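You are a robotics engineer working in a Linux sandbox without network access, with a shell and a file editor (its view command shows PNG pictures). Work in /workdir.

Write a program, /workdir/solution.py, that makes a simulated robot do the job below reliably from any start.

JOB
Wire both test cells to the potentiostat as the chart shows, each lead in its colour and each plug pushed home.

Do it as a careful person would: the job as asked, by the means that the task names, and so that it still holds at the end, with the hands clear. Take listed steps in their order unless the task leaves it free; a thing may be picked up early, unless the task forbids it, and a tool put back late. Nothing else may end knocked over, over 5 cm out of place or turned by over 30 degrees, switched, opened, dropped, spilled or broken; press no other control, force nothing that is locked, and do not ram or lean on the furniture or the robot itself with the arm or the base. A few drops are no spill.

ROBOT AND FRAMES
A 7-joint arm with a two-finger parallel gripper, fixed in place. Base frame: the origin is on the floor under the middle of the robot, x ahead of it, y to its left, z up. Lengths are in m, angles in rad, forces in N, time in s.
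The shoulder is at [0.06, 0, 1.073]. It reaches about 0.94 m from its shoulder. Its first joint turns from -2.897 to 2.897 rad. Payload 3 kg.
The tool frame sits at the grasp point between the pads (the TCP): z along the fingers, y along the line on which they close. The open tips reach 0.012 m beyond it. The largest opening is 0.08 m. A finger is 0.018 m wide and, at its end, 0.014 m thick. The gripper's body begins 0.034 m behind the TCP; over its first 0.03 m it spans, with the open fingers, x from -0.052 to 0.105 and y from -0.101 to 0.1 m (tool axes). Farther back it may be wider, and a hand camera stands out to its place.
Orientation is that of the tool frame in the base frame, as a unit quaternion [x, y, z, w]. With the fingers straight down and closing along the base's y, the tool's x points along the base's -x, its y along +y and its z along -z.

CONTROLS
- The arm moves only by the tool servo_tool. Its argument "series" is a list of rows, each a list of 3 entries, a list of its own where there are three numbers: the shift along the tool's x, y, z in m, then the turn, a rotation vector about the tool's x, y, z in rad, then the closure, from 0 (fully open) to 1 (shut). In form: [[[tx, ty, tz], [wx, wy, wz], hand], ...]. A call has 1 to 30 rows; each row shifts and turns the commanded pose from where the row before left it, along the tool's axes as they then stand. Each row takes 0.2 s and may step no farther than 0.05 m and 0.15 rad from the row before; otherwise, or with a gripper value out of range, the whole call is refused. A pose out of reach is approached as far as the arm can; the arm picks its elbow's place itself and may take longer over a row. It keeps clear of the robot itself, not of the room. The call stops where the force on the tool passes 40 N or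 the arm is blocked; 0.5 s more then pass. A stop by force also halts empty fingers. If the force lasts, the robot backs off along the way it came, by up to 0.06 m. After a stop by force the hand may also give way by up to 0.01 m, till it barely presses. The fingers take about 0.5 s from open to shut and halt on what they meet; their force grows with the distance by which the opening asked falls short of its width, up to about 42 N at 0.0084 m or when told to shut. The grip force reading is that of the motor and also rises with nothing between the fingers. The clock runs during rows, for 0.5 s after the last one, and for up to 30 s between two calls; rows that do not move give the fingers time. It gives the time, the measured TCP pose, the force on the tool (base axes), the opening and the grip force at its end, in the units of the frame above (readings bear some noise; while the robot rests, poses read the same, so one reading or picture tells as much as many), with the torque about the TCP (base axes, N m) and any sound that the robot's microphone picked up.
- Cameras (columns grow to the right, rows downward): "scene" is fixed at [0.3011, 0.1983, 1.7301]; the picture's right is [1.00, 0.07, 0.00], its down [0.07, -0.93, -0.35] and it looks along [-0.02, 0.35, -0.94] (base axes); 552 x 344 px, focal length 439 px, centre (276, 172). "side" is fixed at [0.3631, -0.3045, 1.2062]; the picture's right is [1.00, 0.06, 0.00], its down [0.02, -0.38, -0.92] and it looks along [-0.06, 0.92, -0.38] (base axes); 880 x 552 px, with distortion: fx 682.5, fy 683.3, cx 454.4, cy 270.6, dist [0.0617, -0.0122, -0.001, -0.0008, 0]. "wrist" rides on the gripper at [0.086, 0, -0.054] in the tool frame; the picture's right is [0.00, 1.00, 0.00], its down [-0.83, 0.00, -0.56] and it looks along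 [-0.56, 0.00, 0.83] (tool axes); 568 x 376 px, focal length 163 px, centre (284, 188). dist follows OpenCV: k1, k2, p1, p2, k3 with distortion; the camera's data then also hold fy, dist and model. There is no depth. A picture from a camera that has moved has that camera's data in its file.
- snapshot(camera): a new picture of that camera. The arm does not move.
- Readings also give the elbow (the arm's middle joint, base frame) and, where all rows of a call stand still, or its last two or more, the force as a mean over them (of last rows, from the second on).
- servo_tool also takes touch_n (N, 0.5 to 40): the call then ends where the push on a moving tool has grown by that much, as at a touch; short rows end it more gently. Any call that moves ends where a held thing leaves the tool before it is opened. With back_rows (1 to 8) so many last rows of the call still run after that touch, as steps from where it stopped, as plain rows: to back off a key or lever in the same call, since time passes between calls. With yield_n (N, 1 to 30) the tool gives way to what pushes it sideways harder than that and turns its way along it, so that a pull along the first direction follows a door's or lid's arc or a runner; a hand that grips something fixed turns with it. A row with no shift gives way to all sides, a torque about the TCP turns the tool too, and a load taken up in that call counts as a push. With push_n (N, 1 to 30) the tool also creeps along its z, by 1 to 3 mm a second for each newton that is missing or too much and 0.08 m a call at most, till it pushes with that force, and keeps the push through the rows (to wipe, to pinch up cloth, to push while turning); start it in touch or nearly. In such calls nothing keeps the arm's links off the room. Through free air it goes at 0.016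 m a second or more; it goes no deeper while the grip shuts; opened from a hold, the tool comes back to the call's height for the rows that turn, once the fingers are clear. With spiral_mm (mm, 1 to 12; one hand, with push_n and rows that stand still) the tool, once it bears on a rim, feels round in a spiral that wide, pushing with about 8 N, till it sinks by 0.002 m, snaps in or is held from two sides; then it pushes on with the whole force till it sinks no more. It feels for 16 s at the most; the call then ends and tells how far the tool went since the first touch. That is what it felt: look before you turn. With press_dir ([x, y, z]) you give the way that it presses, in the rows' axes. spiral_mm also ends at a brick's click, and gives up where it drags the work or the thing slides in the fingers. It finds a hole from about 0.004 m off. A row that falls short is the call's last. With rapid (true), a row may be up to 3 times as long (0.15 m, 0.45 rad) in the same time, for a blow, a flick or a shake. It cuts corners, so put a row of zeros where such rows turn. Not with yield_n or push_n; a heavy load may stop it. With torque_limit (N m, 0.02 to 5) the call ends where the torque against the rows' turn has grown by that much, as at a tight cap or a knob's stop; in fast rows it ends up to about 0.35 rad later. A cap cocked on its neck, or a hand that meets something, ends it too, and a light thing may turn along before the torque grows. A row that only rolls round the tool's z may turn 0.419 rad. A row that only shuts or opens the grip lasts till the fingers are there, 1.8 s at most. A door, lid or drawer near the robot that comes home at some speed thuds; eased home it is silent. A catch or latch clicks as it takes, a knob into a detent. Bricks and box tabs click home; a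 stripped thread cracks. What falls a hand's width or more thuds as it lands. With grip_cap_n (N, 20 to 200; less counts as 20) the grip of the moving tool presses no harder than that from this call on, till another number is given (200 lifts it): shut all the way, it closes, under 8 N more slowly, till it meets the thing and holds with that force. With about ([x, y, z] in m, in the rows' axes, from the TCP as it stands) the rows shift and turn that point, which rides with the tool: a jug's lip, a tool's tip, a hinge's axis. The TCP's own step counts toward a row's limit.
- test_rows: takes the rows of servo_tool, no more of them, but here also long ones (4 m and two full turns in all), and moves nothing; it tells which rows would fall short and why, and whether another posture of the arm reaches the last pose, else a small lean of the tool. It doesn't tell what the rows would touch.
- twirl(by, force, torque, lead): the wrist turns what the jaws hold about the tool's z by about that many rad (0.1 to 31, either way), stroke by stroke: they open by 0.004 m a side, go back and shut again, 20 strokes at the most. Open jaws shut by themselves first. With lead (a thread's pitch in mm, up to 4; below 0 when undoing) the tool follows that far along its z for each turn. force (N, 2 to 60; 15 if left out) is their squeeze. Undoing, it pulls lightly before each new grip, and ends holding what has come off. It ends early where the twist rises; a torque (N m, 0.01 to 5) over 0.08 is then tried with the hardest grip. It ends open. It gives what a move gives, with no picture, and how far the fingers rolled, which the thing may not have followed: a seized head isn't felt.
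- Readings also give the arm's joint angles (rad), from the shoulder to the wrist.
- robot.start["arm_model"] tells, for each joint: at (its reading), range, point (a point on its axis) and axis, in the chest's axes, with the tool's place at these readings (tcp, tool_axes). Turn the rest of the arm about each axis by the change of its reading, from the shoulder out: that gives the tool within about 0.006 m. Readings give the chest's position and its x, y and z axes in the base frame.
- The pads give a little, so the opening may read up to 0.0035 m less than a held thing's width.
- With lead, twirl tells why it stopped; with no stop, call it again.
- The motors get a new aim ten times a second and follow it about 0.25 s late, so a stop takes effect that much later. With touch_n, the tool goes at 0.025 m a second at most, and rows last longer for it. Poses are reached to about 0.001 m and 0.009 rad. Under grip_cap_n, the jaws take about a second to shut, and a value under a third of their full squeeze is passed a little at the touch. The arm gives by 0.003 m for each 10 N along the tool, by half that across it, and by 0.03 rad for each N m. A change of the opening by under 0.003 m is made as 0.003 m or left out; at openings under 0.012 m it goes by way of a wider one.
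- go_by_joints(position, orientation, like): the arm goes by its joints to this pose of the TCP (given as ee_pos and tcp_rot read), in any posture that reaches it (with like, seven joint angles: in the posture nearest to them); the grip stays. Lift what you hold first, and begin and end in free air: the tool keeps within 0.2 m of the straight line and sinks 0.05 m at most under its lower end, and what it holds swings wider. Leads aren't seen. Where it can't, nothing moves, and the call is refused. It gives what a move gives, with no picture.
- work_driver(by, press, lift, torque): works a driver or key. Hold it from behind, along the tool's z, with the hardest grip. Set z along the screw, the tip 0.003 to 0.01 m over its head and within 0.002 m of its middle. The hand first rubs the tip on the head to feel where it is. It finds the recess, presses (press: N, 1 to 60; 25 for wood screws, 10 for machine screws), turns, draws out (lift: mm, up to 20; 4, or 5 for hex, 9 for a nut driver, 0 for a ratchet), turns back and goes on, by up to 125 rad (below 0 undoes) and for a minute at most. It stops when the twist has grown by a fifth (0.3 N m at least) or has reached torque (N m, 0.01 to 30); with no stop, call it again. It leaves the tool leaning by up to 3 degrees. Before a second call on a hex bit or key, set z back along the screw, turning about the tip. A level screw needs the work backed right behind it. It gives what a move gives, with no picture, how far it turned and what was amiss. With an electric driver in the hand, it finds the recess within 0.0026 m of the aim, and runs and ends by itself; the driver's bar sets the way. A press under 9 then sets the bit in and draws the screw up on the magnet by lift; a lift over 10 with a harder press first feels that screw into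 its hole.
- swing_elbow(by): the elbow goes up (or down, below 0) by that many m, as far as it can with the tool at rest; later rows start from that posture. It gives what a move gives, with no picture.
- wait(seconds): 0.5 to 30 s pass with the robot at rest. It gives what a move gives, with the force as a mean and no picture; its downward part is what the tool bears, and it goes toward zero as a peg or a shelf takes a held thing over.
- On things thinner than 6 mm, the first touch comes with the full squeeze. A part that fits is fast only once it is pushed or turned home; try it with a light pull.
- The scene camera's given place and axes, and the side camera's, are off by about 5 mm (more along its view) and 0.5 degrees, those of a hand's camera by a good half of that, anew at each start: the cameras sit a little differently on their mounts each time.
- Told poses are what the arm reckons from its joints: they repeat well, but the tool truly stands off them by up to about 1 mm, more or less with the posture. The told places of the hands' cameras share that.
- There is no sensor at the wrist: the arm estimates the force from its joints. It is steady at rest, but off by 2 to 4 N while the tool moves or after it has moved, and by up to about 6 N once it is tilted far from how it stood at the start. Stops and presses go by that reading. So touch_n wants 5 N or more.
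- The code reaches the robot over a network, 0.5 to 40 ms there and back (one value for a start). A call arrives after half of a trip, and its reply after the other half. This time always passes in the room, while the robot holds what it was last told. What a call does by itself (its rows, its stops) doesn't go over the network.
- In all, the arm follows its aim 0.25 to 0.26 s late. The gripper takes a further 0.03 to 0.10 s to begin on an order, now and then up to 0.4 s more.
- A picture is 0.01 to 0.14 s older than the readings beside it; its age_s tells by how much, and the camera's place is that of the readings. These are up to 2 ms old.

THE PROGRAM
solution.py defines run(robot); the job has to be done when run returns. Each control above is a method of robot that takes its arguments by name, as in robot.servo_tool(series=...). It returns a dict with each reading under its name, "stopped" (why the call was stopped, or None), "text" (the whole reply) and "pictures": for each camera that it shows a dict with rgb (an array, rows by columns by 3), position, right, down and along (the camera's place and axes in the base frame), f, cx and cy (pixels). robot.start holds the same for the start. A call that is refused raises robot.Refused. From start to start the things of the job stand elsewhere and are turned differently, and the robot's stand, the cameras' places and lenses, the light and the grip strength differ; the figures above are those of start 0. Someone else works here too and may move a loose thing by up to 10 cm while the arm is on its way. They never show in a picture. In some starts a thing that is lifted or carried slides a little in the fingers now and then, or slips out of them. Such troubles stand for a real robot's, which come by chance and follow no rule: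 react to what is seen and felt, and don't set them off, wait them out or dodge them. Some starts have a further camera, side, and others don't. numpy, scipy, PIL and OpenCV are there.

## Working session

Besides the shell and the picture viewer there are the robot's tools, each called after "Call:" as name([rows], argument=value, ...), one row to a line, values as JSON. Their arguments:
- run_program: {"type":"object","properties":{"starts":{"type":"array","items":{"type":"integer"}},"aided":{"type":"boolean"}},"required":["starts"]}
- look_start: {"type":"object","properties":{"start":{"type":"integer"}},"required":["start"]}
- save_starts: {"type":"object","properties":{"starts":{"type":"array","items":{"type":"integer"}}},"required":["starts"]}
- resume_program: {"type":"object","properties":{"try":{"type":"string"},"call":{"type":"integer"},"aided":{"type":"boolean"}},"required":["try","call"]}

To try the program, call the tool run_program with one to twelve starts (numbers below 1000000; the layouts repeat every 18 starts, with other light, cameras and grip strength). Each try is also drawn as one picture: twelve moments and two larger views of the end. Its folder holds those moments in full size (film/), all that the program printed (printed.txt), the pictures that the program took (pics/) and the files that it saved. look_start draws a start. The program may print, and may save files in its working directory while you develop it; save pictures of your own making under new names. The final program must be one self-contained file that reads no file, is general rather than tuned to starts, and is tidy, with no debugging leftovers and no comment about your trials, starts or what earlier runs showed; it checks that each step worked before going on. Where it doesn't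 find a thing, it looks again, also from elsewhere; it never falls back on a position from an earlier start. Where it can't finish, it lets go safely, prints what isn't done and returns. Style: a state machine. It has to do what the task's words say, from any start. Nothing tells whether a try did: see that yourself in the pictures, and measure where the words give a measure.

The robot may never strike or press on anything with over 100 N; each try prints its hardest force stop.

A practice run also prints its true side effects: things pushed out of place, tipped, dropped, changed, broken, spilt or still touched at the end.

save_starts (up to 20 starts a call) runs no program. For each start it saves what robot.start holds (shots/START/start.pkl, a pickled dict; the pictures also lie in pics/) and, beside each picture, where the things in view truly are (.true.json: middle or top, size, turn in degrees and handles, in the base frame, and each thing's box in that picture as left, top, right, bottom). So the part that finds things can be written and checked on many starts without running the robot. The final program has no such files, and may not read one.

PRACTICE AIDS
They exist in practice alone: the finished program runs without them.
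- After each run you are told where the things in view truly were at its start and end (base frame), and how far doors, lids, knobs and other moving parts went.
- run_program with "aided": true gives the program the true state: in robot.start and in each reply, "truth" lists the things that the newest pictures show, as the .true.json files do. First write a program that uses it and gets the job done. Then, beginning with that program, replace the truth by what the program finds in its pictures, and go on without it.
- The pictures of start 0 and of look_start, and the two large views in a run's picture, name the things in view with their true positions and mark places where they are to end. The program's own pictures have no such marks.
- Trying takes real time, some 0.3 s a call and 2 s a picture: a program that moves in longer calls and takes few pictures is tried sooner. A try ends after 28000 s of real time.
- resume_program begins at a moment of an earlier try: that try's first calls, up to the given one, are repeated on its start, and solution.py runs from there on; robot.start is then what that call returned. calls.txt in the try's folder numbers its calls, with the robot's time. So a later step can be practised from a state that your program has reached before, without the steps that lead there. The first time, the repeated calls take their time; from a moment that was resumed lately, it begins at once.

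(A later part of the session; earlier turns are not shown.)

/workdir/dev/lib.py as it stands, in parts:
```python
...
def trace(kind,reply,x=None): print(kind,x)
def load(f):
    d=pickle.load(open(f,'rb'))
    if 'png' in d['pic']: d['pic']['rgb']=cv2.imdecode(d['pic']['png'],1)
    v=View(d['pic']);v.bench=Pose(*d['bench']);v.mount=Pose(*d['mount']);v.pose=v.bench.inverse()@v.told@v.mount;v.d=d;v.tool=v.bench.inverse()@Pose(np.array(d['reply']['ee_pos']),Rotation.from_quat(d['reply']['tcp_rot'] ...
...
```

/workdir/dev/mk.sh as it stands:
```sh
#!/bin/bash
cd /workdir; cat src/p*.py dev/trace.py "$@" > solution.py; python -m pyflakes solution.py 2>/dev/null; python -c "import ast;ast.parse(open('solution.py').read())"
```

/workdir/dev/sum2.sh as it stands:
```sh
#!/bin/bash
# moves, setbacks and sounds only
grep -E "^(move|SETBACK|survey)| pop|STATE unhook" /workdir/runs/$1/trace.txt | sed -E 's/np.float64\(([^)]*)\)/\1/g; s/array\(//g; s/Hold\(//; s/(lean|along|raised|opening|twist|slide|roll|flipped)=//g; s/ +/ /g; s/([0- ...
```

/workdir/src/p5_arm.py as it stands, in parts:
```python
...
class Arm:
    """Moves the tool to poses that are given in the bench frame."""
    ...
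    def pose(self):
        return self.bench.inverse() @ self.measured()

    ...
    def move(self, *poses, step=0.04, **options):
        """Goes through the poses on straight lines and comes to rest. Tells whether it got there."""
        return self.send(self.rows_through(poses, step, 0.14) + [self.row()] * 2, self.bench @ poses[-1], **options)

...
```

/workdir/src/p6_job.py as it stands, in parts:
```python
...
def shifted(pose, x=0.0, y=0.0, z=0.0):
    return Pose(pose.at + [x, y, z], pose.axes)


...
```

```bash
cd /workdir; dev/sum2.sh 032_start408 150; grep -n -B9 "^SETBACK" runs/032_start408/trace.txt | grep -vE "refresh|look" | cut -c1-210 | head -48; grep -n "40 N\|passed" runs/032_start408/trace.txt | cut -c1-220
```

```text
[30] move ([-0.208, -0.132, 0.008 , -0.114, 'green socket 2', 1.260, 0.25, -0.007, 0.001, 0.03, 0, 0.0, 0.0, False), [-0.265, -0.014, 0.044, 0. )
[61] move ([-0.134, -0.135 , 0.008 , -1.01 , 'green socket 4', 2.818, 0.25, -0.007, 0.001, 0.034, 0.2, 0.0, 0.0, False), [-0.12 , -0.015 , 0.045, 0. )
[92] move ([ 0.191, -0.065, 0.008 , 0.52 , 'red socket 11', 1.44, 0.35, -0.011, 0.001, 0.03, 0, 0.0, 0.0, False), [ 0.265, -0.014, 0.045, 0. )
[121] move ([ 0.138, -0.095 , 0.008 , 0.637, 'red socket 9', 2.721, 0.25, -0.011, 0.001, 0.03, 0, 0.0, 0.0, False), [ 0.12 , -0.015 , 0.045, 0. )
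[150] move ([ 0.088, -0.124, 0.008 , 0.066, 'blue socket 12', 1.182, 0.15, -0.003, 0.001, 0.03, 0, 0.0, 0.0, False), [ 0.305, -0.014, 0.045, 0. )
[179] move ([ 0.067 , -0.132, 0.008, 1.296, -0.080, 0. ]), 'blue socket 8', 3.342, 0.25, -0.003, 0.001, 0.034, 0.2, 0.0, 0.0, False), [ 0.08 , -0.015 
[208] move ([-0.079, -0.071, 0.008 , -0.233, 'blue socket 1', 2.537, 0.25, -0.011, 0.001, 0.03, 0, 0.0, 0.0, False), [-0.305, -0.014, 0.044, 0. )
[237] move ([-0.075, -0.109, 0.008 , -1.033 , 'blue socket 5', 3.989, 0.25, -0.007, 0.001, 0.034, 0.2, 0.0, 0.0, False), [-0.08 , -0.015 , 0.045, 0. )
[266] move ([-0.292, -0.135, 0.008 , -0.481, 'red socket 3', 2.800, 0.25, -0.007, 0.001, 0.03, 0, 0.0, 0.0, False), [-0.225, -0.014, 0.044, 0. )
[297] move ([-0.341, -0.099, 0.008 , 0.728, 'red socket 6', 4.856, 0.35, -0.003, 0.001, 0.034, -0.2, 0.01, 0.0, False), [-0.04 , -0.015 , 0.045, 0. )
[327] move ([ 0.254 , -0.149, 0.008 , -0.492, 'green socket 10', 5.434, 0.25, -0.007, 0.001, 0.03, 0, -0.04, 0.0, False), [ 0.225, -0.014, 0.045, 0. )
SETBACK The fingers met something on their way.
[352] move ([ 0.254, -0.15 , 0.008 , -0.501, 'green socket 10', 6.552, 0.25, -0.011, 0.001, 0.03, 0, -0.05, 0.0, False), [ 0.225, -0.014, 0.045, 0. )
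SETBACK The fingers met something on their way.
[379] move ([ 0.254, -0.149, 0.008 , -0.493, 'green socket 10', 6.901, 0.25, -0.007, 0.001, 0.034, 0.2, -0.03, 0.0, False), [ 0.225, -0.014, 0.045, 0.
SETBACK The fingers met something on their way.
[406] move ([ 0.254, -0.150, 0.008 , -0.498 , 'green socket 10', 7.299, 0.25, -0.003, 0.001, 0.034, 0.2, -0.05, 0.0, False), [ 0.225, -0.014, 0.045, 0
SETBACK The fingers met something on their way.
[433] move ([ 0.254, -0.149, 0.008 , -0.495, 'green socket 10', 7.308, 0.25, -0.007, 0.001, 0.034, -0.2, -0.05, 0.0, False), [ 0.225, -0.014, 0.045, 0
SETBACK The fingers met something on their way.
[460] move ([ 0.254 , -0.150, 0.008 , -0.499, 'green socket 10', 9.271, 0.25, -0.003, 0.001, 0.04, 0.4, -0.04, 0.0, False), [ 0.225, -0.014, 0.045, 0.
SETBACK The fingers met something on their way.
[486] move ([ 0.254, -0.148, 0.008 , -0.478, 'green socket 10', 9.131, 0.25, -0.007, 0.004, 0.04, 0.4, -0.02, 0.0, False), [ 0.225, -0.014, 0.045, 0. 
[520] move ([ 0.328, -0.166, 0.008 , -1.269, 'green socket 7', 3.769, 0.35, -0.003, 0.001, 0.03, 0, 0.01, 0.0, False), [ 0.04 , -0.015 , 0.045, 0. )
SETBACK The fingers met something on their way.
[545] move ([ 0.329, -0.166, 0.008 , -1.261, 'green socket 7', 4.162, 0.25, -0.003, 0.001, 0.03, 0, 0.03, 0.0, False), [ 0.04 , -0.015 , 0.045, 0. )
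SETBACK The fingers met something on their way.
[572] move ([ 0.329 , -0.166, 0.008 , -1.253, 'green socket 7', 4.322, 0.25, -0.003, 0.001, 0.03, 0, -0.03, 0.0, False), [ 0.04 , -0.015 , 0.045, 0. )
SETBACK The fingers met something on their way.
[599] move ([ 0.329 , -0.166, 0.008 , -1.271, 'green socket 7', 4.517, 0.25, -0.007, 0.001, 0.03, 0, -0.04, 0.0, False), [ 0.04 , -0.015 , 0.045, 0. )
SETBACK The fingers met something on their way.
[626] move ([ 0.328, -0.167, 0.008 , -1.257, 'green socket 7', 4.832, 0.25, -0.007, 0.001, 0.03, 0, 0.05, 0.0, False), [ 0.04 , -0.015 , 0.045, 0. )
SETBACK The fingers met something on their way.
[653] move ([ 0.328, -0.167, 0.008 , -1.252, 'green socket 7', 5.250, 0.25, -0.011, 0.001, 0.03, 0, -0.05, 0.0, False), [ 0.04 , -0.015 , 0.045, 0. )
SETBACK The fingers met something on their way.
[680] move ([ 0.328, -0.166, 0.008 , -1.252, 'green socket 7', 5.469, 0.25, -0.003, 0.001, 0.04, 0.4, 0.02, 0.0, False), [ 0.04 , -0.015 , 0.045, 0. )
SETBACK The fingers met something on their way.
[707] move ([ 0.328, -0.166, 0.008 , -1.266, 'green socket 7', 5.649, 0.25, -0.007, 0.001, 0.03, 0, 0.0, 0.0, False), [ 0.04 , -0.015 , 0.045, 0. )
[743] 
837-STATE take
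838-  [332] t602.0 p[0.4363, 0.0336, 0.8039] F[-0.5, 1.6, -1.5] [-0.12, 1.38, -1.36] gap0.05   
842-  [334] t603.2 p[0.4368, 0.0339, 0.7932] F[-3.0, 0.4, -0.2] [-2.53, 0.12, -0.46] gap0.0299   
843-  [335] t607.0 p[0.4362, 0.035, 0.7496] F[-1.6, 0.5, 0.0]  gap0.0299  {'touch_n': 7} stopped in row 16: the force on the tool changed by as much as was asked; the commanded po
844-  [336] t608.8 p[0.4472, 0.0291, 0.7493] F[0.1, -1.9, 0.9]  gap0.0299  {'touch_n': 7} stopped in row 6: the force on the tool changed by as much as was asked; the commanded pos
845-  [337] t610.2 p[0.4364, 0.0345, 0.7508] F[-0.9, -1.3, 0.1] [-0.72, -1.08, -0.09] gap0.0299  {'touch_n': 7} 
846:SETBACK The fingers met something on their way.
--
897-STATE take
898-  [359] t646.3 p[0.423, 0.0404, 0.8036] F[1.4, 1.7, 0.9] [1.07, 1.79, 0.76] gap0.05   
902-  [361] t647.5 p[0.4231, 0.0415, 0.7938] F[-1.3, 0.1, 1.1] [-1.15, 0.03, 1.03] gap0.0299   
903-  [362] t651.7 p[0.4229, 0.0409, 0.7493] F[0.1, -0.2, 0.1] [0.39, 0.65, 2.48] gap0.0299  {'touch_n': 7} 
904-  [363] t653.0 p[0.4288, 0.0382, 0.7495] F[0.6, 0.9, 0.4]  gap0.0299  {'touch_n': 7} stopped in row 4: the force on the tool changed by as much as was asked; the commanded pos
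905-  [364] t654.2 p[0.424, 0.0415, 0.7506] F[-1.1, 1.3, 1.1] [-1.0, 1.29, 0.71] gap0.0299  {'touch_n': 7} 
906:SETBACK The fingers met something on their way.
--
957-STATE take
958-  [386] t690.9 p[0.4415, 0.0219, 0.804] F[0.6, 2.6, 1.0] [-0.15, 2.42, 1.19] gap0.05   
962-  [388] t692.2 p[0.4417, 0.0228, 0.7938] F[-0.2, 0.4, 1.5] [0.04, 0.03, 1.1] gap0.0338   
963-  [389] t696.3 p[0.4417, 0.0227, 0.7496] F[-0.7, 0.2, 0.6] [-0.88, 0.35, 1.13] gap0.0338  {'touch_n': 7} 
964-  [390] t697.3 p[0.4442, 0.0213, 0.7495] F[-1.7, 1.2, 1.8]  gap0.0338  {'touch_n': 7} stopped in row 3: the force on the tool passed its limit at 40 N (the readings are from af
965-  [391] t698.4 p[0.4419, 0.0229, 0.7515] F[-1.1, -0.8, 0.4] [-1.06, -0.61, 0.29] gap0.0338  {'touch_n': 7} 
966:SETBACK The fingers met something on their way.
--
1017-STATE take
1018-  [413] t736.5 p[0.4255, 0.0274, 0.8032] F[-0.6, 2.0, 0.4] [0.05, 1.77, -0.4] gap0.05   
1022-  [415] t737.7 p[0.4261, 0.0271, 0.7939] F[-1.4, 1.0, 1.6] [-1.26, 1.07, 1.27] gap0.0338   
1023-  [416] t741.9 p[0.4253, 0.0274, 0.7494] F[-0.9, 1.1, -0.4] [-0.7, 1.05, 0.32] gap0.0338  {'touch_n': 7} 
1024-  [417] t742.9 p[0.4266, 0.0264, 0.7495] F[-0.3, 0.4, 1.7]  gap0.0338  {'touch_n': 7} stopped in row 2: the force on the tool changed by as much as was asked; the commanded pos
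1025-  [418] t744.0 p[0.4259, 0.0276, 0.7509] F[-0.7, 2.2, -1.2] [-0.71, 2.01, -0.75] gap0.0338  {'touch_n': 7} 
1026:SETBACK The fingers met something on their way.
--
1077-STATE take
1078-  [440] t782.1 p[0.4328, 0.0484, 0.8036] F[0.3, -0.5, 1.7] [0.44, 0.18, 0.76] gap0.05   
1082-  [442] t783.4 p[0.4334, 0.0485, 0.7942] F[1.1, 0.8, -1.2] [1.06, 0.99, -1.25] gap0.0338   
1083-  [443] t787.5 p[0.4328, 0.0489, 0.7497] F[0.6, -0.4, 1.8] [0.43, -0.51, 1.57] gap0.0338  {'touch_n': 7} 
1084-  [444] t788.7 p[0.4371, 0.0463, 0.7493] F[-2.5, 0.6, 5.2]  gap0.0338  {'touch_n': 7} stopped in row 4: the force on the tool changed by as much as was asked; the commanded pos
1085-  [445] t789.9 p[0.4324, 0.0481, 0.7507] F[-1.4, -2.0, -0.7] [-1.09, -1.59, -0.54] gap0.0338  {'touch_n': 7} 
1086:SETBACK The fingers met something on their way.
--
1136-move (array([ 0.254 , -0.1505,  0.008 , -0.4991,  0.    ,  0.    ]), 'green socket 10', np.float64(9.271744347207445), Hold(lean=0.25, along=-0.003, raised=0.0015, opening=0.04, twist=0.4, slide=np.float64
1137-STATE take
1138-  [467] t830.4 p[0.4341, 0.0161, 0.8038] F[-1.2, -0.5, 0.6] [-0.97, -0.12, 0.62] gap0.05   
1142-  [469] t831.6 p[0.4336, 0.0165, 0.7936] F[-1.4, 0.5, 0.7] [-1.42, 0.6, 0.84] gap0.04   
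1143-  [470] t835.5 p[0.4337, 0.0169, 0.7531] F[-1.5, 0.9, 2.1]  gap0.04  {'touch_n': 7} stopped in row 17: the force on the tool changed by as much as was asked; the commanded po
1144-  [471] t836.6 p[0.4338, 0.0157, 0.7546] F[-0.4, 0.3, -0.5] [-0.78, 0.28, -0.39] gap0.04  {'touch_n': 7} 
1145:SETBACK The fingers met something on their way.
--
408:  [159] t262.2 p[0.499, 0.1773, 0.7488] F[-0.7, -0.3, 1.0] [-2.32, -1.7, 6.23] gap0.0148   stopped in row 1: the force on the tool passed its limit at 40 N (the readings are from af
964:  [390] t697.3 p[0.4442, 0.0213, 0.7495] F[-1.7, 1.2, 1.8]  gap0.0338  {'touch_n': 7} stopped in row 3: the force on the tool passed its limit at 40 N (the readings are from af
1392:  [583] t1034.9 p[0.4506, -0.032, 0.7495] F[-0.5, 0.3, 1.0]  gap0.0299  {'touch_n': 7} stopped in row 3: the force on the tool passed its limit at 40 N (the readings are from af
```

```bash
cd /workdir; sed -n 1,215p src/p4_plan.py
```

```text
# ------------------------------------------------------------------------------ planning

SHOULDER = np.array([0.06, 0.0, 1.073])
LET_GO_OPENING = 0.026
SHIFT_COST, TUG_COST = 5, 4
LOW, HIGH = 0.0015, 0.0045      # the fingertips' heights over the bench; HIGH passes over a cord
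OPENINGS = ((0.03, 0), (0.023, 0), (0.034, 0.2), (0.034, -0.2), (0.04, 0.4), (0.04, -0.4))     # each with a twist


def box_points(box, spacing):
    """Points all over the faces of a box."""
    ticks = [np.linspace(a, b, int(np.ceil(abs(b - a) / spacing)) + 1) for a, b in box.T]
    points = np.stack(np.meshgrid(*ticks), -1).reshape(-1, 3)
    return points[np.isclose(points[:, None], box).any((1, 2))]


@functools.cache
def hand_points(opening):
    """Points on the hand. Those off the fingers, which are known less well, are set a little nearer the tips."""
    fingers = [box_points(box, 0.003) for part in (FINGERTIP, FINGER_ROOT) for box in both_fingers(part, opening)]
    body = [box_points(box, 0.006) for box in (PALM, CONNECTOR, CAMERA)] + [box_points(WRIST, 0.012)]
    return np.concatenate([*fingers, np.concatenate(body) + [0, 0, 0.002]])


@functools.cache
def footprint(opening):
    """Points under and between the fingertips."""
    x, y, z = FINGERTIP[1] + [0.002, opening / 2 + 0.002, 0]
    return box_points(np.array([[-x, -y, z], [x, y, z]]), CELL)


def height_map(points):
    heights = np.zeros((len(GRID_Y), len(GRID_X)))
    index = np.rint((points[:, :2] - GRID_CORNER) / CELL).astype(int)
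    inside = ((index >= 0) & (index < heights.shape[::-1])).all(1)
    np.maximum.at(heights, tuple(index[inside].T[::-1]), points[inside, 2])
    return heights


def widen(heights, cells):
    return cv2.dilate(heights, cv2.getStructuringElement(cv2.MORPH_ELLIPSE, (2 * cells + 1,) * 2))


def plug_points(params, seated=False):
    """Points on the upper half of a plug. A seated one also holds the first stretch of its cord stiffly."""
    half, tail = PLUG_WIDTH / 2, BODY_LENGTH / 2 + SLEEVE_LENGTH + 0.015 * seated
    body = np.array([[-half, -BODY_LENGTH / 2, 0], [half, BODY_LENGTH / 2, half]])
    spine = np.array([[-0.002, -tail, 0], [0.002, BODY_LENGTH / 2 + PIN_LENGTH, 0.003]])
    return plug_pose([*params[:5], 0]).out(np.concatenate([box_points(body, 0.0015), box_points(spine, 0.0015)]))


def clearance(params, socket):
    """The room to spare round a loose plug outside the loop of cord that will hang from a socket."""
    body = plug_pose(params).out(np.outer([-0.015, 0, 0.01], heading(0)))[:, :2]
    half = (socket.partner.home[0] - socket.home[0]) / 2
    middle = np.array([socket.home[0] + half, -BODY_LENGTH])
    radii = np.array([half, np.sqrt(2 * ((CORD_LENGTH + 2 * SLEEVE_LENGTH) / np.pi) ** 2 - half ** 2)])
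    angles = np.linspace(np.pi, 2 * np.pi, 60)
    loop = middle + radii * np.c_[np.cos(angles), np.sin(angles)]
    apart = np.linalg.norm(loop[:, None] - body, axis=2).min(1)
    if np.linalg.norm((body[1] - middle) / radii) < 1:
        return -apart.min() - 0.016
    return (apart - np.interp(loop[:, 1], [-0.1, -0.06], [0.016, 0.032])).min()


def depths(heights, points):
    """How deep each point reaches under a map of heights."""
    return np.maximum(lookup(heights, points) - points[:, 2], 0)


def course_tree(plugs):
    """A search tree of the points along the plugs and their cords."""
    return cKDTree(np.concatenate([np.empty((0, 2)), *(plug.course() for plug in plugs)]))


def shoving(things, points, shifts):
    """How far, in all, the points push the things that they run into as they move by their shifts."""
    touching = things.query(points + np.linspace(0, 1, 20)[:, None, None] * shifts)[0] < 0.005
    return np.sum(np.maximum.accumulate(touching & ~touching[0]).mean(0) * np.linalg.norm(shifts, axis=-1))


@dataclass(frozen=True)
class Hold:
    """How the hand takes a plug, seen from the plug."""
    lean: float = 0.25      # the fingers' tilt towards the pin
    along: float = -0.003   # the grasp point's shift towards the pin
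    raised: float = LOW     # the fingertips' height over the plug's underside
    opening: float = 0.03
    twist: float = 0.0      # the hand's yaw, which the plug takes on as the fingers shut
    slide: float = 0.0      # the fingers land this far towards the pin and sweep cords off as they slide back
    roll: float = 0.0
    flipped: bool = False   # the camera is on the pin's side

    def tool(self, params, slide=0.0):
        """The tool's pose at a plug."""
        up = (FINGERTIP[1] + [0, self.opening / 2, 0]) @ np.abs(tool_axes(0, self.lean, self.roll)[2])
        plug = plug_pose([*params[:3], params[3] + self.twist, *params[4:]])
        return plug @ tool_pose(0, self.along + slide, up + self.raised - PLUG_WIDTH / 2,
                                np.pi * self.flipped, self.lean, self.roll)

    def fingertips(self, params):
        """Where the two fingertips land."""
        return self.tool(params, self.slide).out(np.outer([-0.5, 0.5], [0, self.opening, 0]))

    def shut(self):
        return replace(self, twist=0.0)

    @property
    def cost(self):
        squeezed_out = self.twist ** 2 * np.clip(-0.005 - self.along, 0, 0.006)
        return (3 * abs(self.lean - 0.27) + 100 * abs(self.along + 0.003) + 250 * (self.raised - LOW)
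                + 0.5 * (self.opening < 0.025) + 4 * abs(self.twist) + (1 + 30 * abs(self.slide)) * (self.slide != 0)
                + 8 * abs(self.roll) + 3 * self.flipped + 3000 * squeezed_out)


class Surroundings:
    """What is in the hand's way, apart from the one plug that it is to move."""

    def __init__(self, furniture, plugs, hull, plug, shoulder, mishaps):
        others = [plug_points(other.socket.home, True) if other.socket and other.socket.clicked
                  else plug_points(other.params, other.socket is not None) for other in plugs if other is not plug]
        rigid = np.maximum(furniture, height_map(np.concatenate(others)) if others else 0)
        self.rigid = widen(rigid, 1)
        self.near_rigid = [widen(rigid, cells) for cells in (2, 3, 5)]
        self.shoulder, self.mishaps = shoulder, mishaps
        foreign = np.concatenate([hull.points(colour) for colour in range(3) if colour != plug.colour])
        alike = hull.points(plug.colour)
        x, y, z = plug.pose.into(alike).T
        own = (np.abs(y) < BODY_LENGTH / 2 + 0.006) & (np.hypot(x, z / 1.5) < PLUG_WIDTH / 2 + 0.005)
        own |= (y < 0) & (y > -0.09) & (np.hypot(x, z / 1.5) < 0.008)
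        self.cords = height_map(np.concatenate([foreign, alike[~own]]) - 0.003 * UP)
        if plug.cord is not None:
            own |= cKDTree(plug.cord[:len(plug.cord) // 2]).query(alike[:, :2])[0] < 0.008
        self.cords_left = height_map(np.concatenate([foreign, alike[~own]]) - 0.003 * UP)
        leads = [other for other in plugs if plug not in (other, other.mate)]
        self.lying = course_tree(other for other in leads if not other.socket)
        self.hanging = course_tree(other for other in leads if other.socket)

    def strain(self, tool):
        """A cost that grows as the arm nears the end of its reach, or its wrist the end of its turn."""
        back = self.shoulder - tool.at
        along = -back @ tool.axes[:, 2]
        stretch = np.hypot(along - 0.207, np.linalg.norm(back + along * tool.axes[:, 2]) - 0.088)
        off_middle = abs(wrap(yaw_of(-tool.axes[:, 0]) - yaw_of(-back) - 0.84))
        if stretch > 0.716 or off_middle > 2.75:
            return np.inf
        return 150 * max(0, stretch - 0.695) + 10 * max(0, off_middle - 2.5)

    def cost(self, tool, opening):
        """The cost of standing there. It is infinite where the hand would hit something or cannot get."""
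        hand = tool.out(hand_points(opening))
        if depths(self.rigid, hand).any():
            return np.inf
        return (self.strain(tool) + sum(0.4 * depths(heights, hand).any() for heights in self.near_rigid)
                + 30 * depths(self.cords, hand).max())

    @staticmethod
    def catch(cords, tool, opening):
        """The cost of the cords that lie under and between the fingers."""
        return 0.2 * np.minimum(depths(cords, tool.out(footprint(opening))) / 0.005, 1).sum()

    def snagging(self, start, goal):
        """The cost of the hanging wires that the shut fingers meet between two poses of a plug."""
        across = along_x([-0.02, 0, 0.02])
        before, after = (plug_pose(params).out(across)[:, :2] for params in (start, goal))
        return 100 * shoving(self.hanging, before, after - before)

    def crowding(self, plug, goal):
        """The cost of the loose leads that a plug and its cord push aside on the way to a goal."""
        course = plug.course()
        follows = np.clip(1.2 - np.arange(len(course)) * CORD_STEP / CORD_LENGTH, 0, 1)
        return 7 * shoving(self.lying, course, np.outer(follows, goal[:2] - plug.at[:2]))

    def wariness(self, fingertips):
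        """The cost of landing much as in a try that failed."""
        return sum(6 * max(0, 1 - np.linalg.norm(fingertips - failed) / 0.02) for failed in self.mishaps)

    def ways_to_take(self, params, holds):
        """The holds that can be had on a plug, each with its best slide, as (cost, hold)."""
        for hold in holds:
            tool = hold.tool(params)
            standing = self.cost(tool, hold.opening)
            if standing == np.inf:
                continue
            caught = self.catch(self.cords, tool, hold.opening)
            ways = [(caught + hold.cost, hold)]
            for slides in (np.arange(1, 6) * side * 0.01 for side in (1, -1) if caught > 1):
                for slide in slides:
                    landing, sliding = hold.tool(params, slide), replace(hold, slide=slide)
                    if depths(self.rigid, landing.out(hand_points(hold.opening))).any() or self.strain(landing) > 3:
                        break
                    ways.append((0.1 * caught + self.catch(self.cords, landing, hold.opening) + sliding.cost, sliding))
            ways = [(cost + self.wariness(way.fingertips(params)), way) for cost, way in ways]
            cost, best = min(ways, key=lambda way: way[0])
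            yield standing + cost, best


@dataclass
class Move:
    """A plug is taken to a socket, where the hand may stand rolled, or else to a place of rest.

    For a tug, a spot on the cord stands in for the plug.
    """
    cost: float
    plug: Plug
    hold: Hold
    goal: np.ndarray
    socket: Socket = None
    tug: bool = False


def plan_moves(surroundings, plug, socket):
    """The ways to take the plug to the socket, the best first."""
    moves = []
```

```bash
cd /workdir; python - <<'E'
import glob,pickle,re,numpy as np
np.set_printoptions(precision=4,suppress=True)
for d in sorted(glob.glob('runs/01[4-7]_start*')+glob.glob('runs/032*')):
    L=sorted(glob.glob(d+'/looks/*.pkl'))
    if not L: continue
    r=pickle.load(open(L[-1],'rb'))
    t=open(d+'/trace.txt').read()
    print(d[5:],r['bench'][0], t.count('met something'), t.count('passed its limit'), end=' | ')
E
```

```text
014_start1 [0.5749 0.4531 0.736 ] 0 0 | 014_start10 [0.2896 0.595  0.7351] 1 0 | 014_start11 [0.3268 0.5592 0.7348] 0 0 | 014_start12 [0.6256 0.2648 0.7346] 0 0 | 014_start13 [0.2902 0.5948 0.7356] 0 0 | 014_start14 [0.6239 0.2634 0.7353] 3 0 | 014_start15 [0.3606 0.5946 0.7352] 0 0 | 014_start16 [0.3255 0.557  0.7354] 0 0 | 014_start17 [0.2916 0.5927 0.7361] 0 0 | 014_start3 [0.6253 0.2145 0.7346] 0 0 | 014_start4 [0.36   0.5954 0.7349] 0 0 | 014_start9 [ 0.6291 -0.2552  0.7349] 2 0 | 015_start18 [0.4305 0.595  0.7364] 0 0 | 015_start20 [0.4322 0.5937 0.7347] 0 0 | 015_start21 [0.6259 0.2143 0.7351] 0 0 | 015_start22 [0.3613 0.5924 0.7345] 0 0 | 015_start26 [0.6259 0.3154 0.7344] 0 0 | 015_start27 [ 0.6301 -0.2546  0.7348] 0 0 | 015_start28 [0.2901 0.5948 0.7348] 0 0 | 015_start30 [0.6252 0.2644 0.7347] 0 0 | 015_start31 [0.2903 0.5927 0.7349] 2 0 | 015_start32 [0.6245 0.2649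 0.7344] 1 0 | 015_start33 [0.3601 0.5934 0.7349] 0 0 | 015_start50 [0.6258 0.2643 0.7344] 0 0 | 016_start14 [0.6239 0.2634 0.7351] 0 0 | 016_start32 [0.6246 0.2648 0.7344] 0 0 | 016_start50 [0.6259 0.2645 0.7344] 0 0 | 016_start68 [0.6256 0.2656 0.7348] 0 0 | 017_start104 [0.6258 0.2642 0.7348] 0 0 | 017_start19 [0.572  0.4527 0.7351] 0 0 | 017_start34 [0.3269 0.5575 0.7351] 0 0 | 017_start35 [0.2903 0.5942 0.7349] 0 0 | 017_start38 [0.4312 0.5926 0.7347] 0 0 | 017_start40 [0.3604 0.5941 0.7345] 0 0 | 017_start44 [0.624  0.3164 0.7348] 0 0 | 017_start45 [ 0.6294 -0.2557  0.7349] 0 0 | 017_start46 [0.2911 0.594  0.7347] 1 0 | 017_start48 [0.6247 0.2659 0.7354] 0 0 | 017_start49 [0.2893 0.5924 0.7338] 0 0 | 017_start86 [0.6256 0.2641 0.735 ] 0 0 | 032_start404 [0.6247 0.3161 0.7356] 0 0 | 032_start408 [0.6264 0.2663 0.7329] 13 3 | 032_start409 [0.2905 0.5928 0.7365] 0 0 | 
```

```bash
cd /workdir; ls runs/030_start404/pics | tail -8; python - <<'E'
import glob,cv2,numpy as np,json
d='runs/030_start404'
calls=[l.split() for l in open(d+'/calls.txt')]
snaps=[int(c[0]) for c in calls if c[3]=='snapshot']
pics=sorted(glob.glob(d+'/pics/*_wrist.png'),key=lambda p:int(p.split('/')[-1].split('_')[0]))
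print(len(snaps),len(pics))
tests=[int(c[0]) for c in calls if c[3]=='test_rows']
want=[t+2 for t in tests if t+2 in snaps][-11:]
tiles=[]
for w in want:
    p=pics[snaps.index(w)+len(pics)-len(snaps)]
    im=cv2.imread(p)[90:330,160:410]; im=cv2.resize(cv2.rotate(im,cv2.ROTATE_180),None,fx=1.6,fy=1.6,interpolation=cv2.INTER_CUBIC)
    t=[float(c[1]) for c in calls[w-1:w+3]]
    cv2.putText(im,f'{w} {np.round(np.diff(t),1)}',(4,20),0,.6,(0,255,255),2); tiles.append(im)
    print(w,p,json.load(open(p[:-3]+'json'))['position'])
while len(tiles)%4: tiles.append(tiles[0]*0)
cv2.imwrite('dev/a.png',np.vstack([np.hstack(tiles[i:i+4]) for i in range(0,len(tiles),4)]))
E
```

```text
580_wrist.json
580_wrist.png
582_wrist.json
582_wrist.png
584_wrist.json
584_wrist.png
587_wrist.json
587_wrist.png
195 196
297 runs/030_start404/pics/337_wrist.png [0.3462, 0.0613, 0.8533]
326 runs/030_start404/pics/368_wrist.png [0.36, 0.0881, 0.8387]
349 runs/030_start404/pics/392_wrist.png [0.3592, 0.0885, 0.8405]
372 runs/030_start404/pics/416_wrist.png [0.3588, 0.0888, 0.8406]
397 runs/030_start404/pics/442_wrist.png [0.3583, 0.0901, 0.8401]
420 runs/030_start404/pics/466_wrist.png [0.3588, 0.0888, 0.8395]
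443 runs/030_start404/pics/490_wrist.png [0.3681, 0.0928, 0.8397]
466 runs/030_start404/pics/514_wrist.png [0.3585, 0.089, 0.8402]
491 runs/030_start404/pics/540_wrist.png [0.3589, 0.0879, 0.8407]
514 runs/030_start404/pics/563_wrist.png [0.3651, 0.093, 0.8302]
537 runs/030_start404/pics/587_wrist.png [0.3588, 0.0894, 0.8398]
```

View /workdir/dev/a.png

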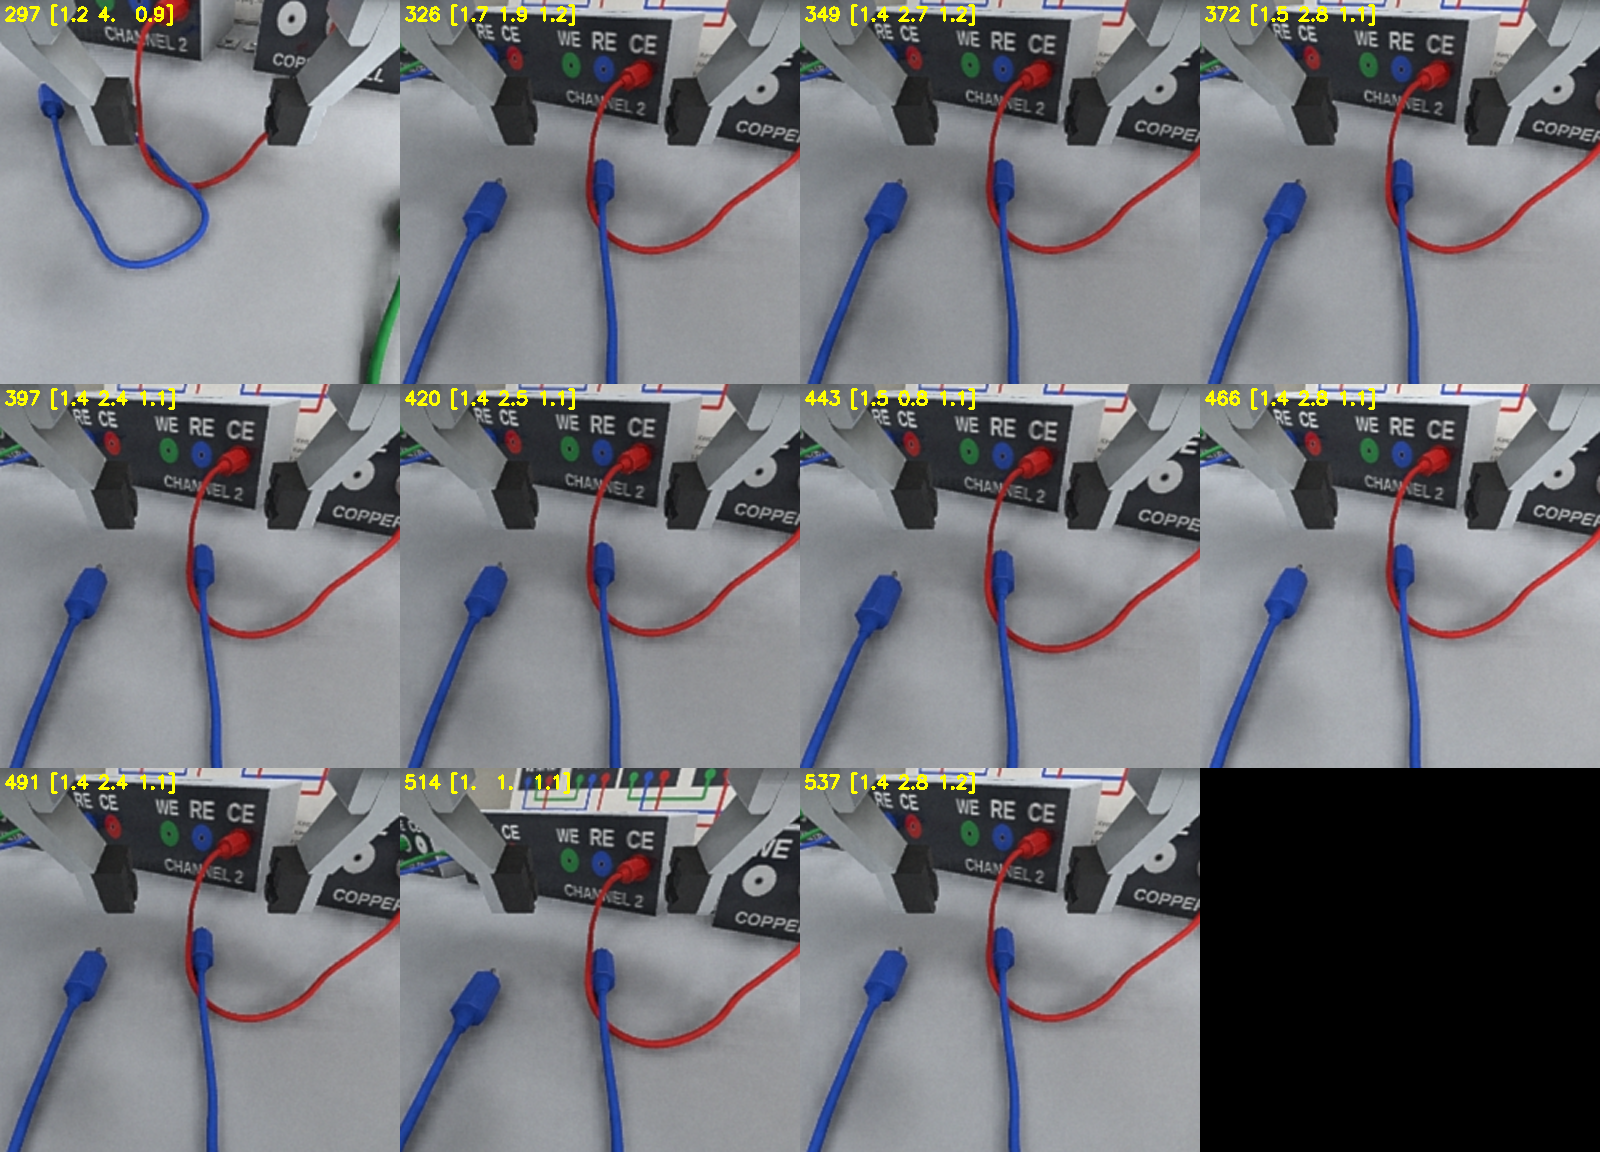

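```bash
cd /workdir; cat > dev/probe.py <<'E'

def run(robot):
    arm = Arm(robot)
    def show(): 
        r = arm.reply; z = arm.pose.axes[:, 2]
        print(r['stopped'] and r['stopped'][:60], r['ee_pos'], 'tilt', round(float(np.arccos(-z[2])), 2), r['ft_force'], r.get('mean force'), r['wrist_torque'], r['finger_gap'], r['joint angles'], r['elbow'])
    show()
    arm.opening = arm.gap
    robot.snapshot(camera='wrist'); robot.snapshot(camera='scene')
    for k in range(6):
        arm.move(shifted(arm.pose, z=-0.003), step=0.003, touch_n=12); show()
    robot.snapshot(camera='wrist')
E
dev/mk.sh dev/probe.py
```

```text
(no output)
```

Call:
resume_program(try="030_start404", call=351, aided=true)

```text
start 404: the program ran to its end; ended at 616 s after 9 calls; force stops 1, the hardest at 42 N; side effects: none; picture: runs/033_start404/film.png
truly, at the start (base frame, m): green lead middle [0.434, 0.536, 0.74]; green plug middle [0.545, 0.52, 0.743], turned -114.0 degrees; green plug middle [0.52, 0.465, 0.743], turned -114.0 degrees; blue lead middle [0.406, 0.392, 0.739]; blue plug middle [0.518, 0.4, 0.743], turned -102.0 degrees; blue plug middle [0.506, 0.341, 0.743], turned -102.0 degrees; red lead middle [0.367, 0.554, 0.739]; red plug middle [0.44, 0.639, 0.743], turned -56.0 degrees; red plug middle [0.474, 0.589, 0.743], turned -56.0 degrees; green lead middle [0.402, 0.058, 0.739]; green plug middle [0.51, 0.028, 0.743], turned -122.0 degrees; green plug middle [0.479, -0.023, 0.743], turned -122.0 degrees; blue lead middle [0.434, 0.231, 0.74]; blue plug middle [0.538, 0.28, 0.743], turned -78.0 degrees; blue plug middle [0.542, 0.224, 0.743], turned -76.0 degrees; red lead middle [0.446, 0.159, 0.74]
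truly, at the end (base frame, m): green lead middle [0.513, 0.511, 0.759]; green plug middle [0.613, 0.58, 0.78], turned -90.0 degrees; green plug middle [0.613, 0.435, 0.78], turned -90.0 degrees; blue lead middle [0.522, 0.508, 0.768]; blue plug middle [0.613, 0.62, 0.78], turned -90.0 degrees; blue plug middle [0.613, 0.395, 0.78], turned -90.0 degrees; red lead middle [0.395, 0.523, 0.739]; red plug middle [0.439, 0.64, 0.743], turned -39.0 degrees; red plug middle [0.483, 0.572, 0.743], turned -22.0 degrees; green lead middle [0.377, -0.03, 0.739]; green plug middle [0.474, -0.017, 0.743], turned -105.0 degrees; green plug middle [0.493, -0.056, 0.743], turned -93.0 degrees; blue lead middle [0.377, 0.126, 0.739]; blue plug middle [0.437, 0.209, 0.743], turned -59.0 degrees; blue plug middle [0.497, 0.164, 0.743], turned -61.0 degrees; red lead middle [0.512, 0.124, 0.76]
stopped in row 11: the force on the tool changed by as much  [0.4628, 0.1449, 0.7499] tilt 0.41 [-0.9, 0.5, -0.3] None [0.0, -0.15, 0.01] 0.0296 [-0.187, 0.641, 0.552, 2.702, 0.389, -0.567, -0.668] [0.3091, -0.003, 1.2841]
None [0.4629, 0.1449, 0.7498] tilt 0.41 [-2.3, 0.1, 8.7] [-2.34, 0.07, 8.61] [0.07, -0.08, 0.01] 0.0296 [-0.168, 0.634, 0.524, 2.704, 0.358, -0.564, -0.634] [0.3078, 0.0, 1.285]
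None [0.4628, 0.1448, 0.7498] tilt 0.41 [-3.4, -0.2, 16.6] [-3.42, -0.16, 16.7] [0.05, -0.06, -0.02] 0.0296 [-0.122, 0.62, 0.469, 2.71, 0.293, -0.562, -0.565] [0.3059, 0.007, 1.2869]
None [0.4628, 0.1448, 0.7499] tilt 0.42 [-4.7, -0.1, 24.5] [-4.76, -0.11, 24.34] [0.07, 0.0, -0.08] 0.0296 [-0.086, 0.609, 0.424, 2.714, 0.244, -0.56, -0.511] [0.3052, 0.0131, 1.2889]
None [0.4628, 0.1448, 0.7499] tilt 0.42 [-5.4, -0.5, 32.4] [-5.57, -0.44, 32.5] [0.08, 0.06, -0.05] 0.0296 [-0.01, 0.593, 0.335, 2.719, 0.15, -0.555, -0.41] [0.3009, 0.025, 1.292]
stopped in row 3: the force on the tool passed its limit at  [0.4625, 0.1453, 0.7512] tilt 0.42 [-1.3, 0.6, -0.1] None [-0.08, -0.15, -0.16] 0.0296 [0.075, 0.574, 0.236, 2.723, 0.056, -0.548, -0.302] [0.2971, 0.037, 1.2951]
None [0.4632, 0.1451, 0.7499] tilt 0.42 [-3.1, 0.1, 9.4] [-3.15, 0.24, 9.17] [-0.1, -0.12, -0.12] 0.0296 [0.072, 0.581, 0.236, 2.723, 0.051, -0.559, -0.302] [0.298, 0.0359, 1.2929]
```

```bash
cd /workdir; cat src/p2_plugs.py; cat dev/lib.py; cat dev/replay.py | head -40; cat runs/030_start404/pics/392_wrist.json
```

```text
# --------------------------------------------------------------------------------- plugs

def plug_pose(params):
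    """A plug's frame from the middle of its body (x, y, z), yaw, pitch and roll. The pin points along +y."""
    x, y, z, yaw, pitch, roll = params
    return Pose(np.array([x, y, z]), turn(yaw * UP) @ turn([pitch, 0, 0]) @ turn([0, roll, 0]))


def plug_corners():
    """The corners of a plug's eight-sided body, drawn in as far as its colour fades at the edges."""
    fade = 0.0003
    angles = (np.arange(8) + 0.5) * np.pi / 4
    ring = (PLUG_WIDTH / 2 - fade) / np.cos(np.pi / 8) * np.c_[np.cos(angles), np.zeros(8), np.sin(angles)]
    return np.concatenate([ring + [0, end * (BODY_LENGTH / 2 - fade), 0] for end in (-1, 1)])


def outline_edges(view, pose, colour, reach):
    """Seeks the edge of the colour across the outline of a plug's body.

    Gives the outline's points (plug frame) at which there is one, the outward normals,
    the edge's pixels, and how many points were tried.
    """
    corners = plug_corners()
    pixels = view.project(pose.out(corners))
    hull = cv2.convexHull(pixels.astype(np.float32), returnPoints=False).ravel()
    points, normals = [], []
    for a, b in zip(hull, np.roll(hull, -1)):
        side = pixels[b] - pixels[a]
        count = int(np.clip(np.linalg.norm(side), 1, 25))
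        points += [corners[a] + (corners[b] - corners[a]) * (k + 0.5) / count for k in range(count)]
        normals += [unit(np.array([side[1], -side[0]]))] * count
    points, normals = np.array(points), np.array(normals)
    starts = view.project(pose.out(points))
    fine = 0.25
    offsets = np.arange(-reach - 3, reach + 3 + fine, fine)
    across = starts[:, None] + offsets[None, :, None] * normals[:, None]
    chroma = sample(np.maximum(view.chroma[..., colour], 0), across)
    tint = sample(view.tint, across)
    span = round(2 / fine)
    within, beyond = tint[:, :-2 * span, colour], tint[:, 2 * span:].max(2)
    drop = chroma[:, :-2 * span] - chroma[:, 2 * span:]
    edge_like = (within > 0.14) & (beyond < np.minimum(0.45 * within, 0.22)) & (drop > 8)
    fall = chroma[:, span - 3:-span - 3] - chroma[:, span + 3:-span + 3]
    index, peak = np.arange(len(points)), (fall * edge_like).argmax(1)
    window = chroma[index[:, None], peak[:, None] + np.arange(2 * span + 1)]
    filled = np.clip((window - window[:, -1:]) / np.maximum(drop[index, peak], 1)[:, None], 0, 1).sum(1) - 0.5
    found = offsets[peak] + filled * fine
    sound = edge_like[index, peak] & (np.abs(found) < reach)
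    return points[sound], normals[sound], (starts + found[:, None] * normals)[sound], len(points)


def fit_plug(views, colour, params, looseness, reaches=(4, 2, 1.5)):
    """Fits a plug's pose to its outline in the views.

    looseness says how far each parameter may be off. Gives the parameters and the share
    of the outline that agrees with them.
    """
    guess, params, share = np.array(params, float), np.array(params, float), 0.0
    for reach in reaches:
        edges = [(view, *outline_edges(view, plug_pose(params), colour, reach)) for view in views]

        def errors(p):
            pose = plug_pose(p)
            return np.concatenate([((view.project(pose.out(points)) - pixels) * normals).sum(1)
                                   for view, points, normals, pixels, _ in edges])

        fit = least_squares(lambda p: np.concatenate([errors(p), (p - guess) / looseness]), params,
                            loss="soft_l1", f_scale=0.4, x_scale=looseness, max_nfev=12)
        params = fit.x
        share = np.sum(np.abs(errors(params)) < 0.7) / sum(edge[4] for edge in edges)
    return params, share


def fit_held_plug(view, colour):
    """How the plug in the fingers is off its expected pose, which is the origin of the view's frame."""
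    # Its pale faces count as coloured, and other colours behind it count as background.
    view.tint = np.minimum(view.tint, 0.3) * np.eye(3, dtype=np.float32)[colour]
    looseness = np.array([0.0006, 0.004, 0.003, 0.015, 0.15, 0.03])
    fits = [fit_plug([view], colour, [0, along, 0, 0, pitch, 0], looseness, (5, 2, 1.5))
            for along in (0, -0.005, 0.005) for pitch in (0, 0.2, -0.2)]
    return max(fits, key=lambda fit: fit[1] - 5 * abs(fit[0][1]) - 0.2 * abs(fit[0][4]))
import glob,pickle,sys,os
import numpy as np
np.set_printoptions(precision=4,suppress=True,linewidth=170)
sys.path.insert(0,'/workdir/dev')
from montage import mont
_src=''.join(open(f).read() for f in sorted(glob.glob('/workdir/src/p*.py')))
exec(compile(_src,'/workdir/dev/all.py','exec'),globals())
open('/workdir/dev/all.py','w').write(_src)
def start(i): return pickle.load(open(f'/workdir/shots/{i}/start.pkl','rb'))
exec(open('/workdir/dev/trace.py').read())
def trace(kind,reply,x=None): print(kind,x)
def load(f):
    d=pickle.load(open(f,'rb'))
    if 'png' in d['pic']: d['pic']['rgb']=cv2.imdecode(d['pic']['png'],1)
    v=View(d['pic']);v.bench=Pose(*d['bench']);v.mount=Pose(*d['mount']);v.pose=v.bench.inverse()@v.told@v.mount;v.d=d;v.tool=v.bench.inverse()@Pose(np.array(d['reply']['ee_pos']),Rotation.from_quat(d['reply']['tcp_rot']).as_matrix());v.hide(v.tool,d['reply']['finger_gap']);return v
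def looks(run): return [load(f) for f in sorted(glob.glob(f'/workdir/runs/{run}/looks/*.pkl'))]
def bgr(v): return np.clip(v.rgb,0,255).astype(np.uint8)[...,::-1].copy()
def caled(st):
    V=looks(f'004_start{st}');a,ax,f=pickle.load(open(f'/workdir/dev/cal{st}.pkl','rb'))
    B=V[0].bench@Pose(f[1,:3]-[0,0,.045],turn(np.arctan2(f[2,1]-f[0,1],f[2,0]-f[0,0])*UP))
    for v in V: v.bench=B;v.mount=Pose(a,ax);v.pose=B.inverse()@v.told@v.mount
    return V,B
def truths(v,t=None):
    B=v.bench
    return [(COLOUR_NAMES.index(x['name'].split()[0]),B.into(np.array(x['centre'])),wrap(np.radians(x['yaw'])-yaw_of(B.axes[:,1])),x['tilt']) for x in (t or v.d['truth']) if 'plug' in x['name']]
def overlay(v,params,z=8,r=25,extra=None):
    P=plug_pose(params);c=v.project(P.at).round().astype(int)
    im=cv2.copyMakeBorder(bgr(v),r,r,r,r,cv2.BORDER_CONSTANT)[max(c[1],0):max(c[1],0)+2*r,max(c[0],0):max(c[0],0)+2*r]
    im=cv2.resize(im,None,fx=z,fy=z,interpolation=cv2.INTER_CUBIC)
    f=lambda px:((px-c+r+.5)*z-.5)
    h=cv2.convexHull(f(v.project(P.out(plug_corners()))).astype(np.int32));cv2.polylines(im,[h],True,(0,255,255),1)
    for y in (extra or []): cv2.circle(im,tuple(f(v.project(P.out(np.array([0,y,0])))).astype(int)),2,(255,0,255),-1)
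    return im
from lib import *
import re,time
COL=[2,1,0,1,2,0,1,2,0,1,0,2];XS=[-.305,-.265,-.225,-.12,-.08,-.04,.04,.08,.12,.225,.265,.305]
def sockets():
    S=[Socket(f's{k+1}',c,np.r_[x,-.015,.045,0,0,0]) for k,(c,x) in enumerate(zip(COL,XS))]
    for a,b in [(2,5),(8,10),(1,3),(6,9),(0,4),(7,11)]: S[a].partner=S[b];S[b].partner=S[a]
    return S
F=furniture_map([Pose(np.array([x,0,.045]),np.eye(3)) for x in (-.265,.265)])
def survey_looks(run,n):
    """looks of the survey that ended at n, and those of the following inspect"""
    T=open(f'/workdir/runs/{run}/trace.txt').read()
    for part in T.split('STATE survey')[1:]:
        if f'survey [{n}]' in part:
            a,b=part.split(f'survey [{n}]');b=b.split('STATE take')[0]
            return [[load(f'/workdir/runs/{run}/looks/{int(k):04d}.pkl') for k in re.findall(r'\[(\d+)\] look',x)] for x in (a,b)]
def rebuild(run,n,earlier=()):
    V,C=survey_looks(run,n);h=Hull()
    for v in V: h.add(v)
    S=sockets();P=[]
    for c in range(3):
        p=find_plugs(h,c,S,earlier)
        if len(p)>1: pair_plugs(p,h)
        P+=p
    return h,S,P,C,V[0].bench.into(SHOULDER)
{"position": [0.3592, 0.0885, 0.8405], "right": [-0.4901, 0.8717, 0.0018], "down": [0.5799, 0.3245, 0.7473], "along": [0.6508, 0.3673, -0.6645], "f": 162.9, "cx": 284.0, "cy": 188.0, "age_s": 0.021}
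```

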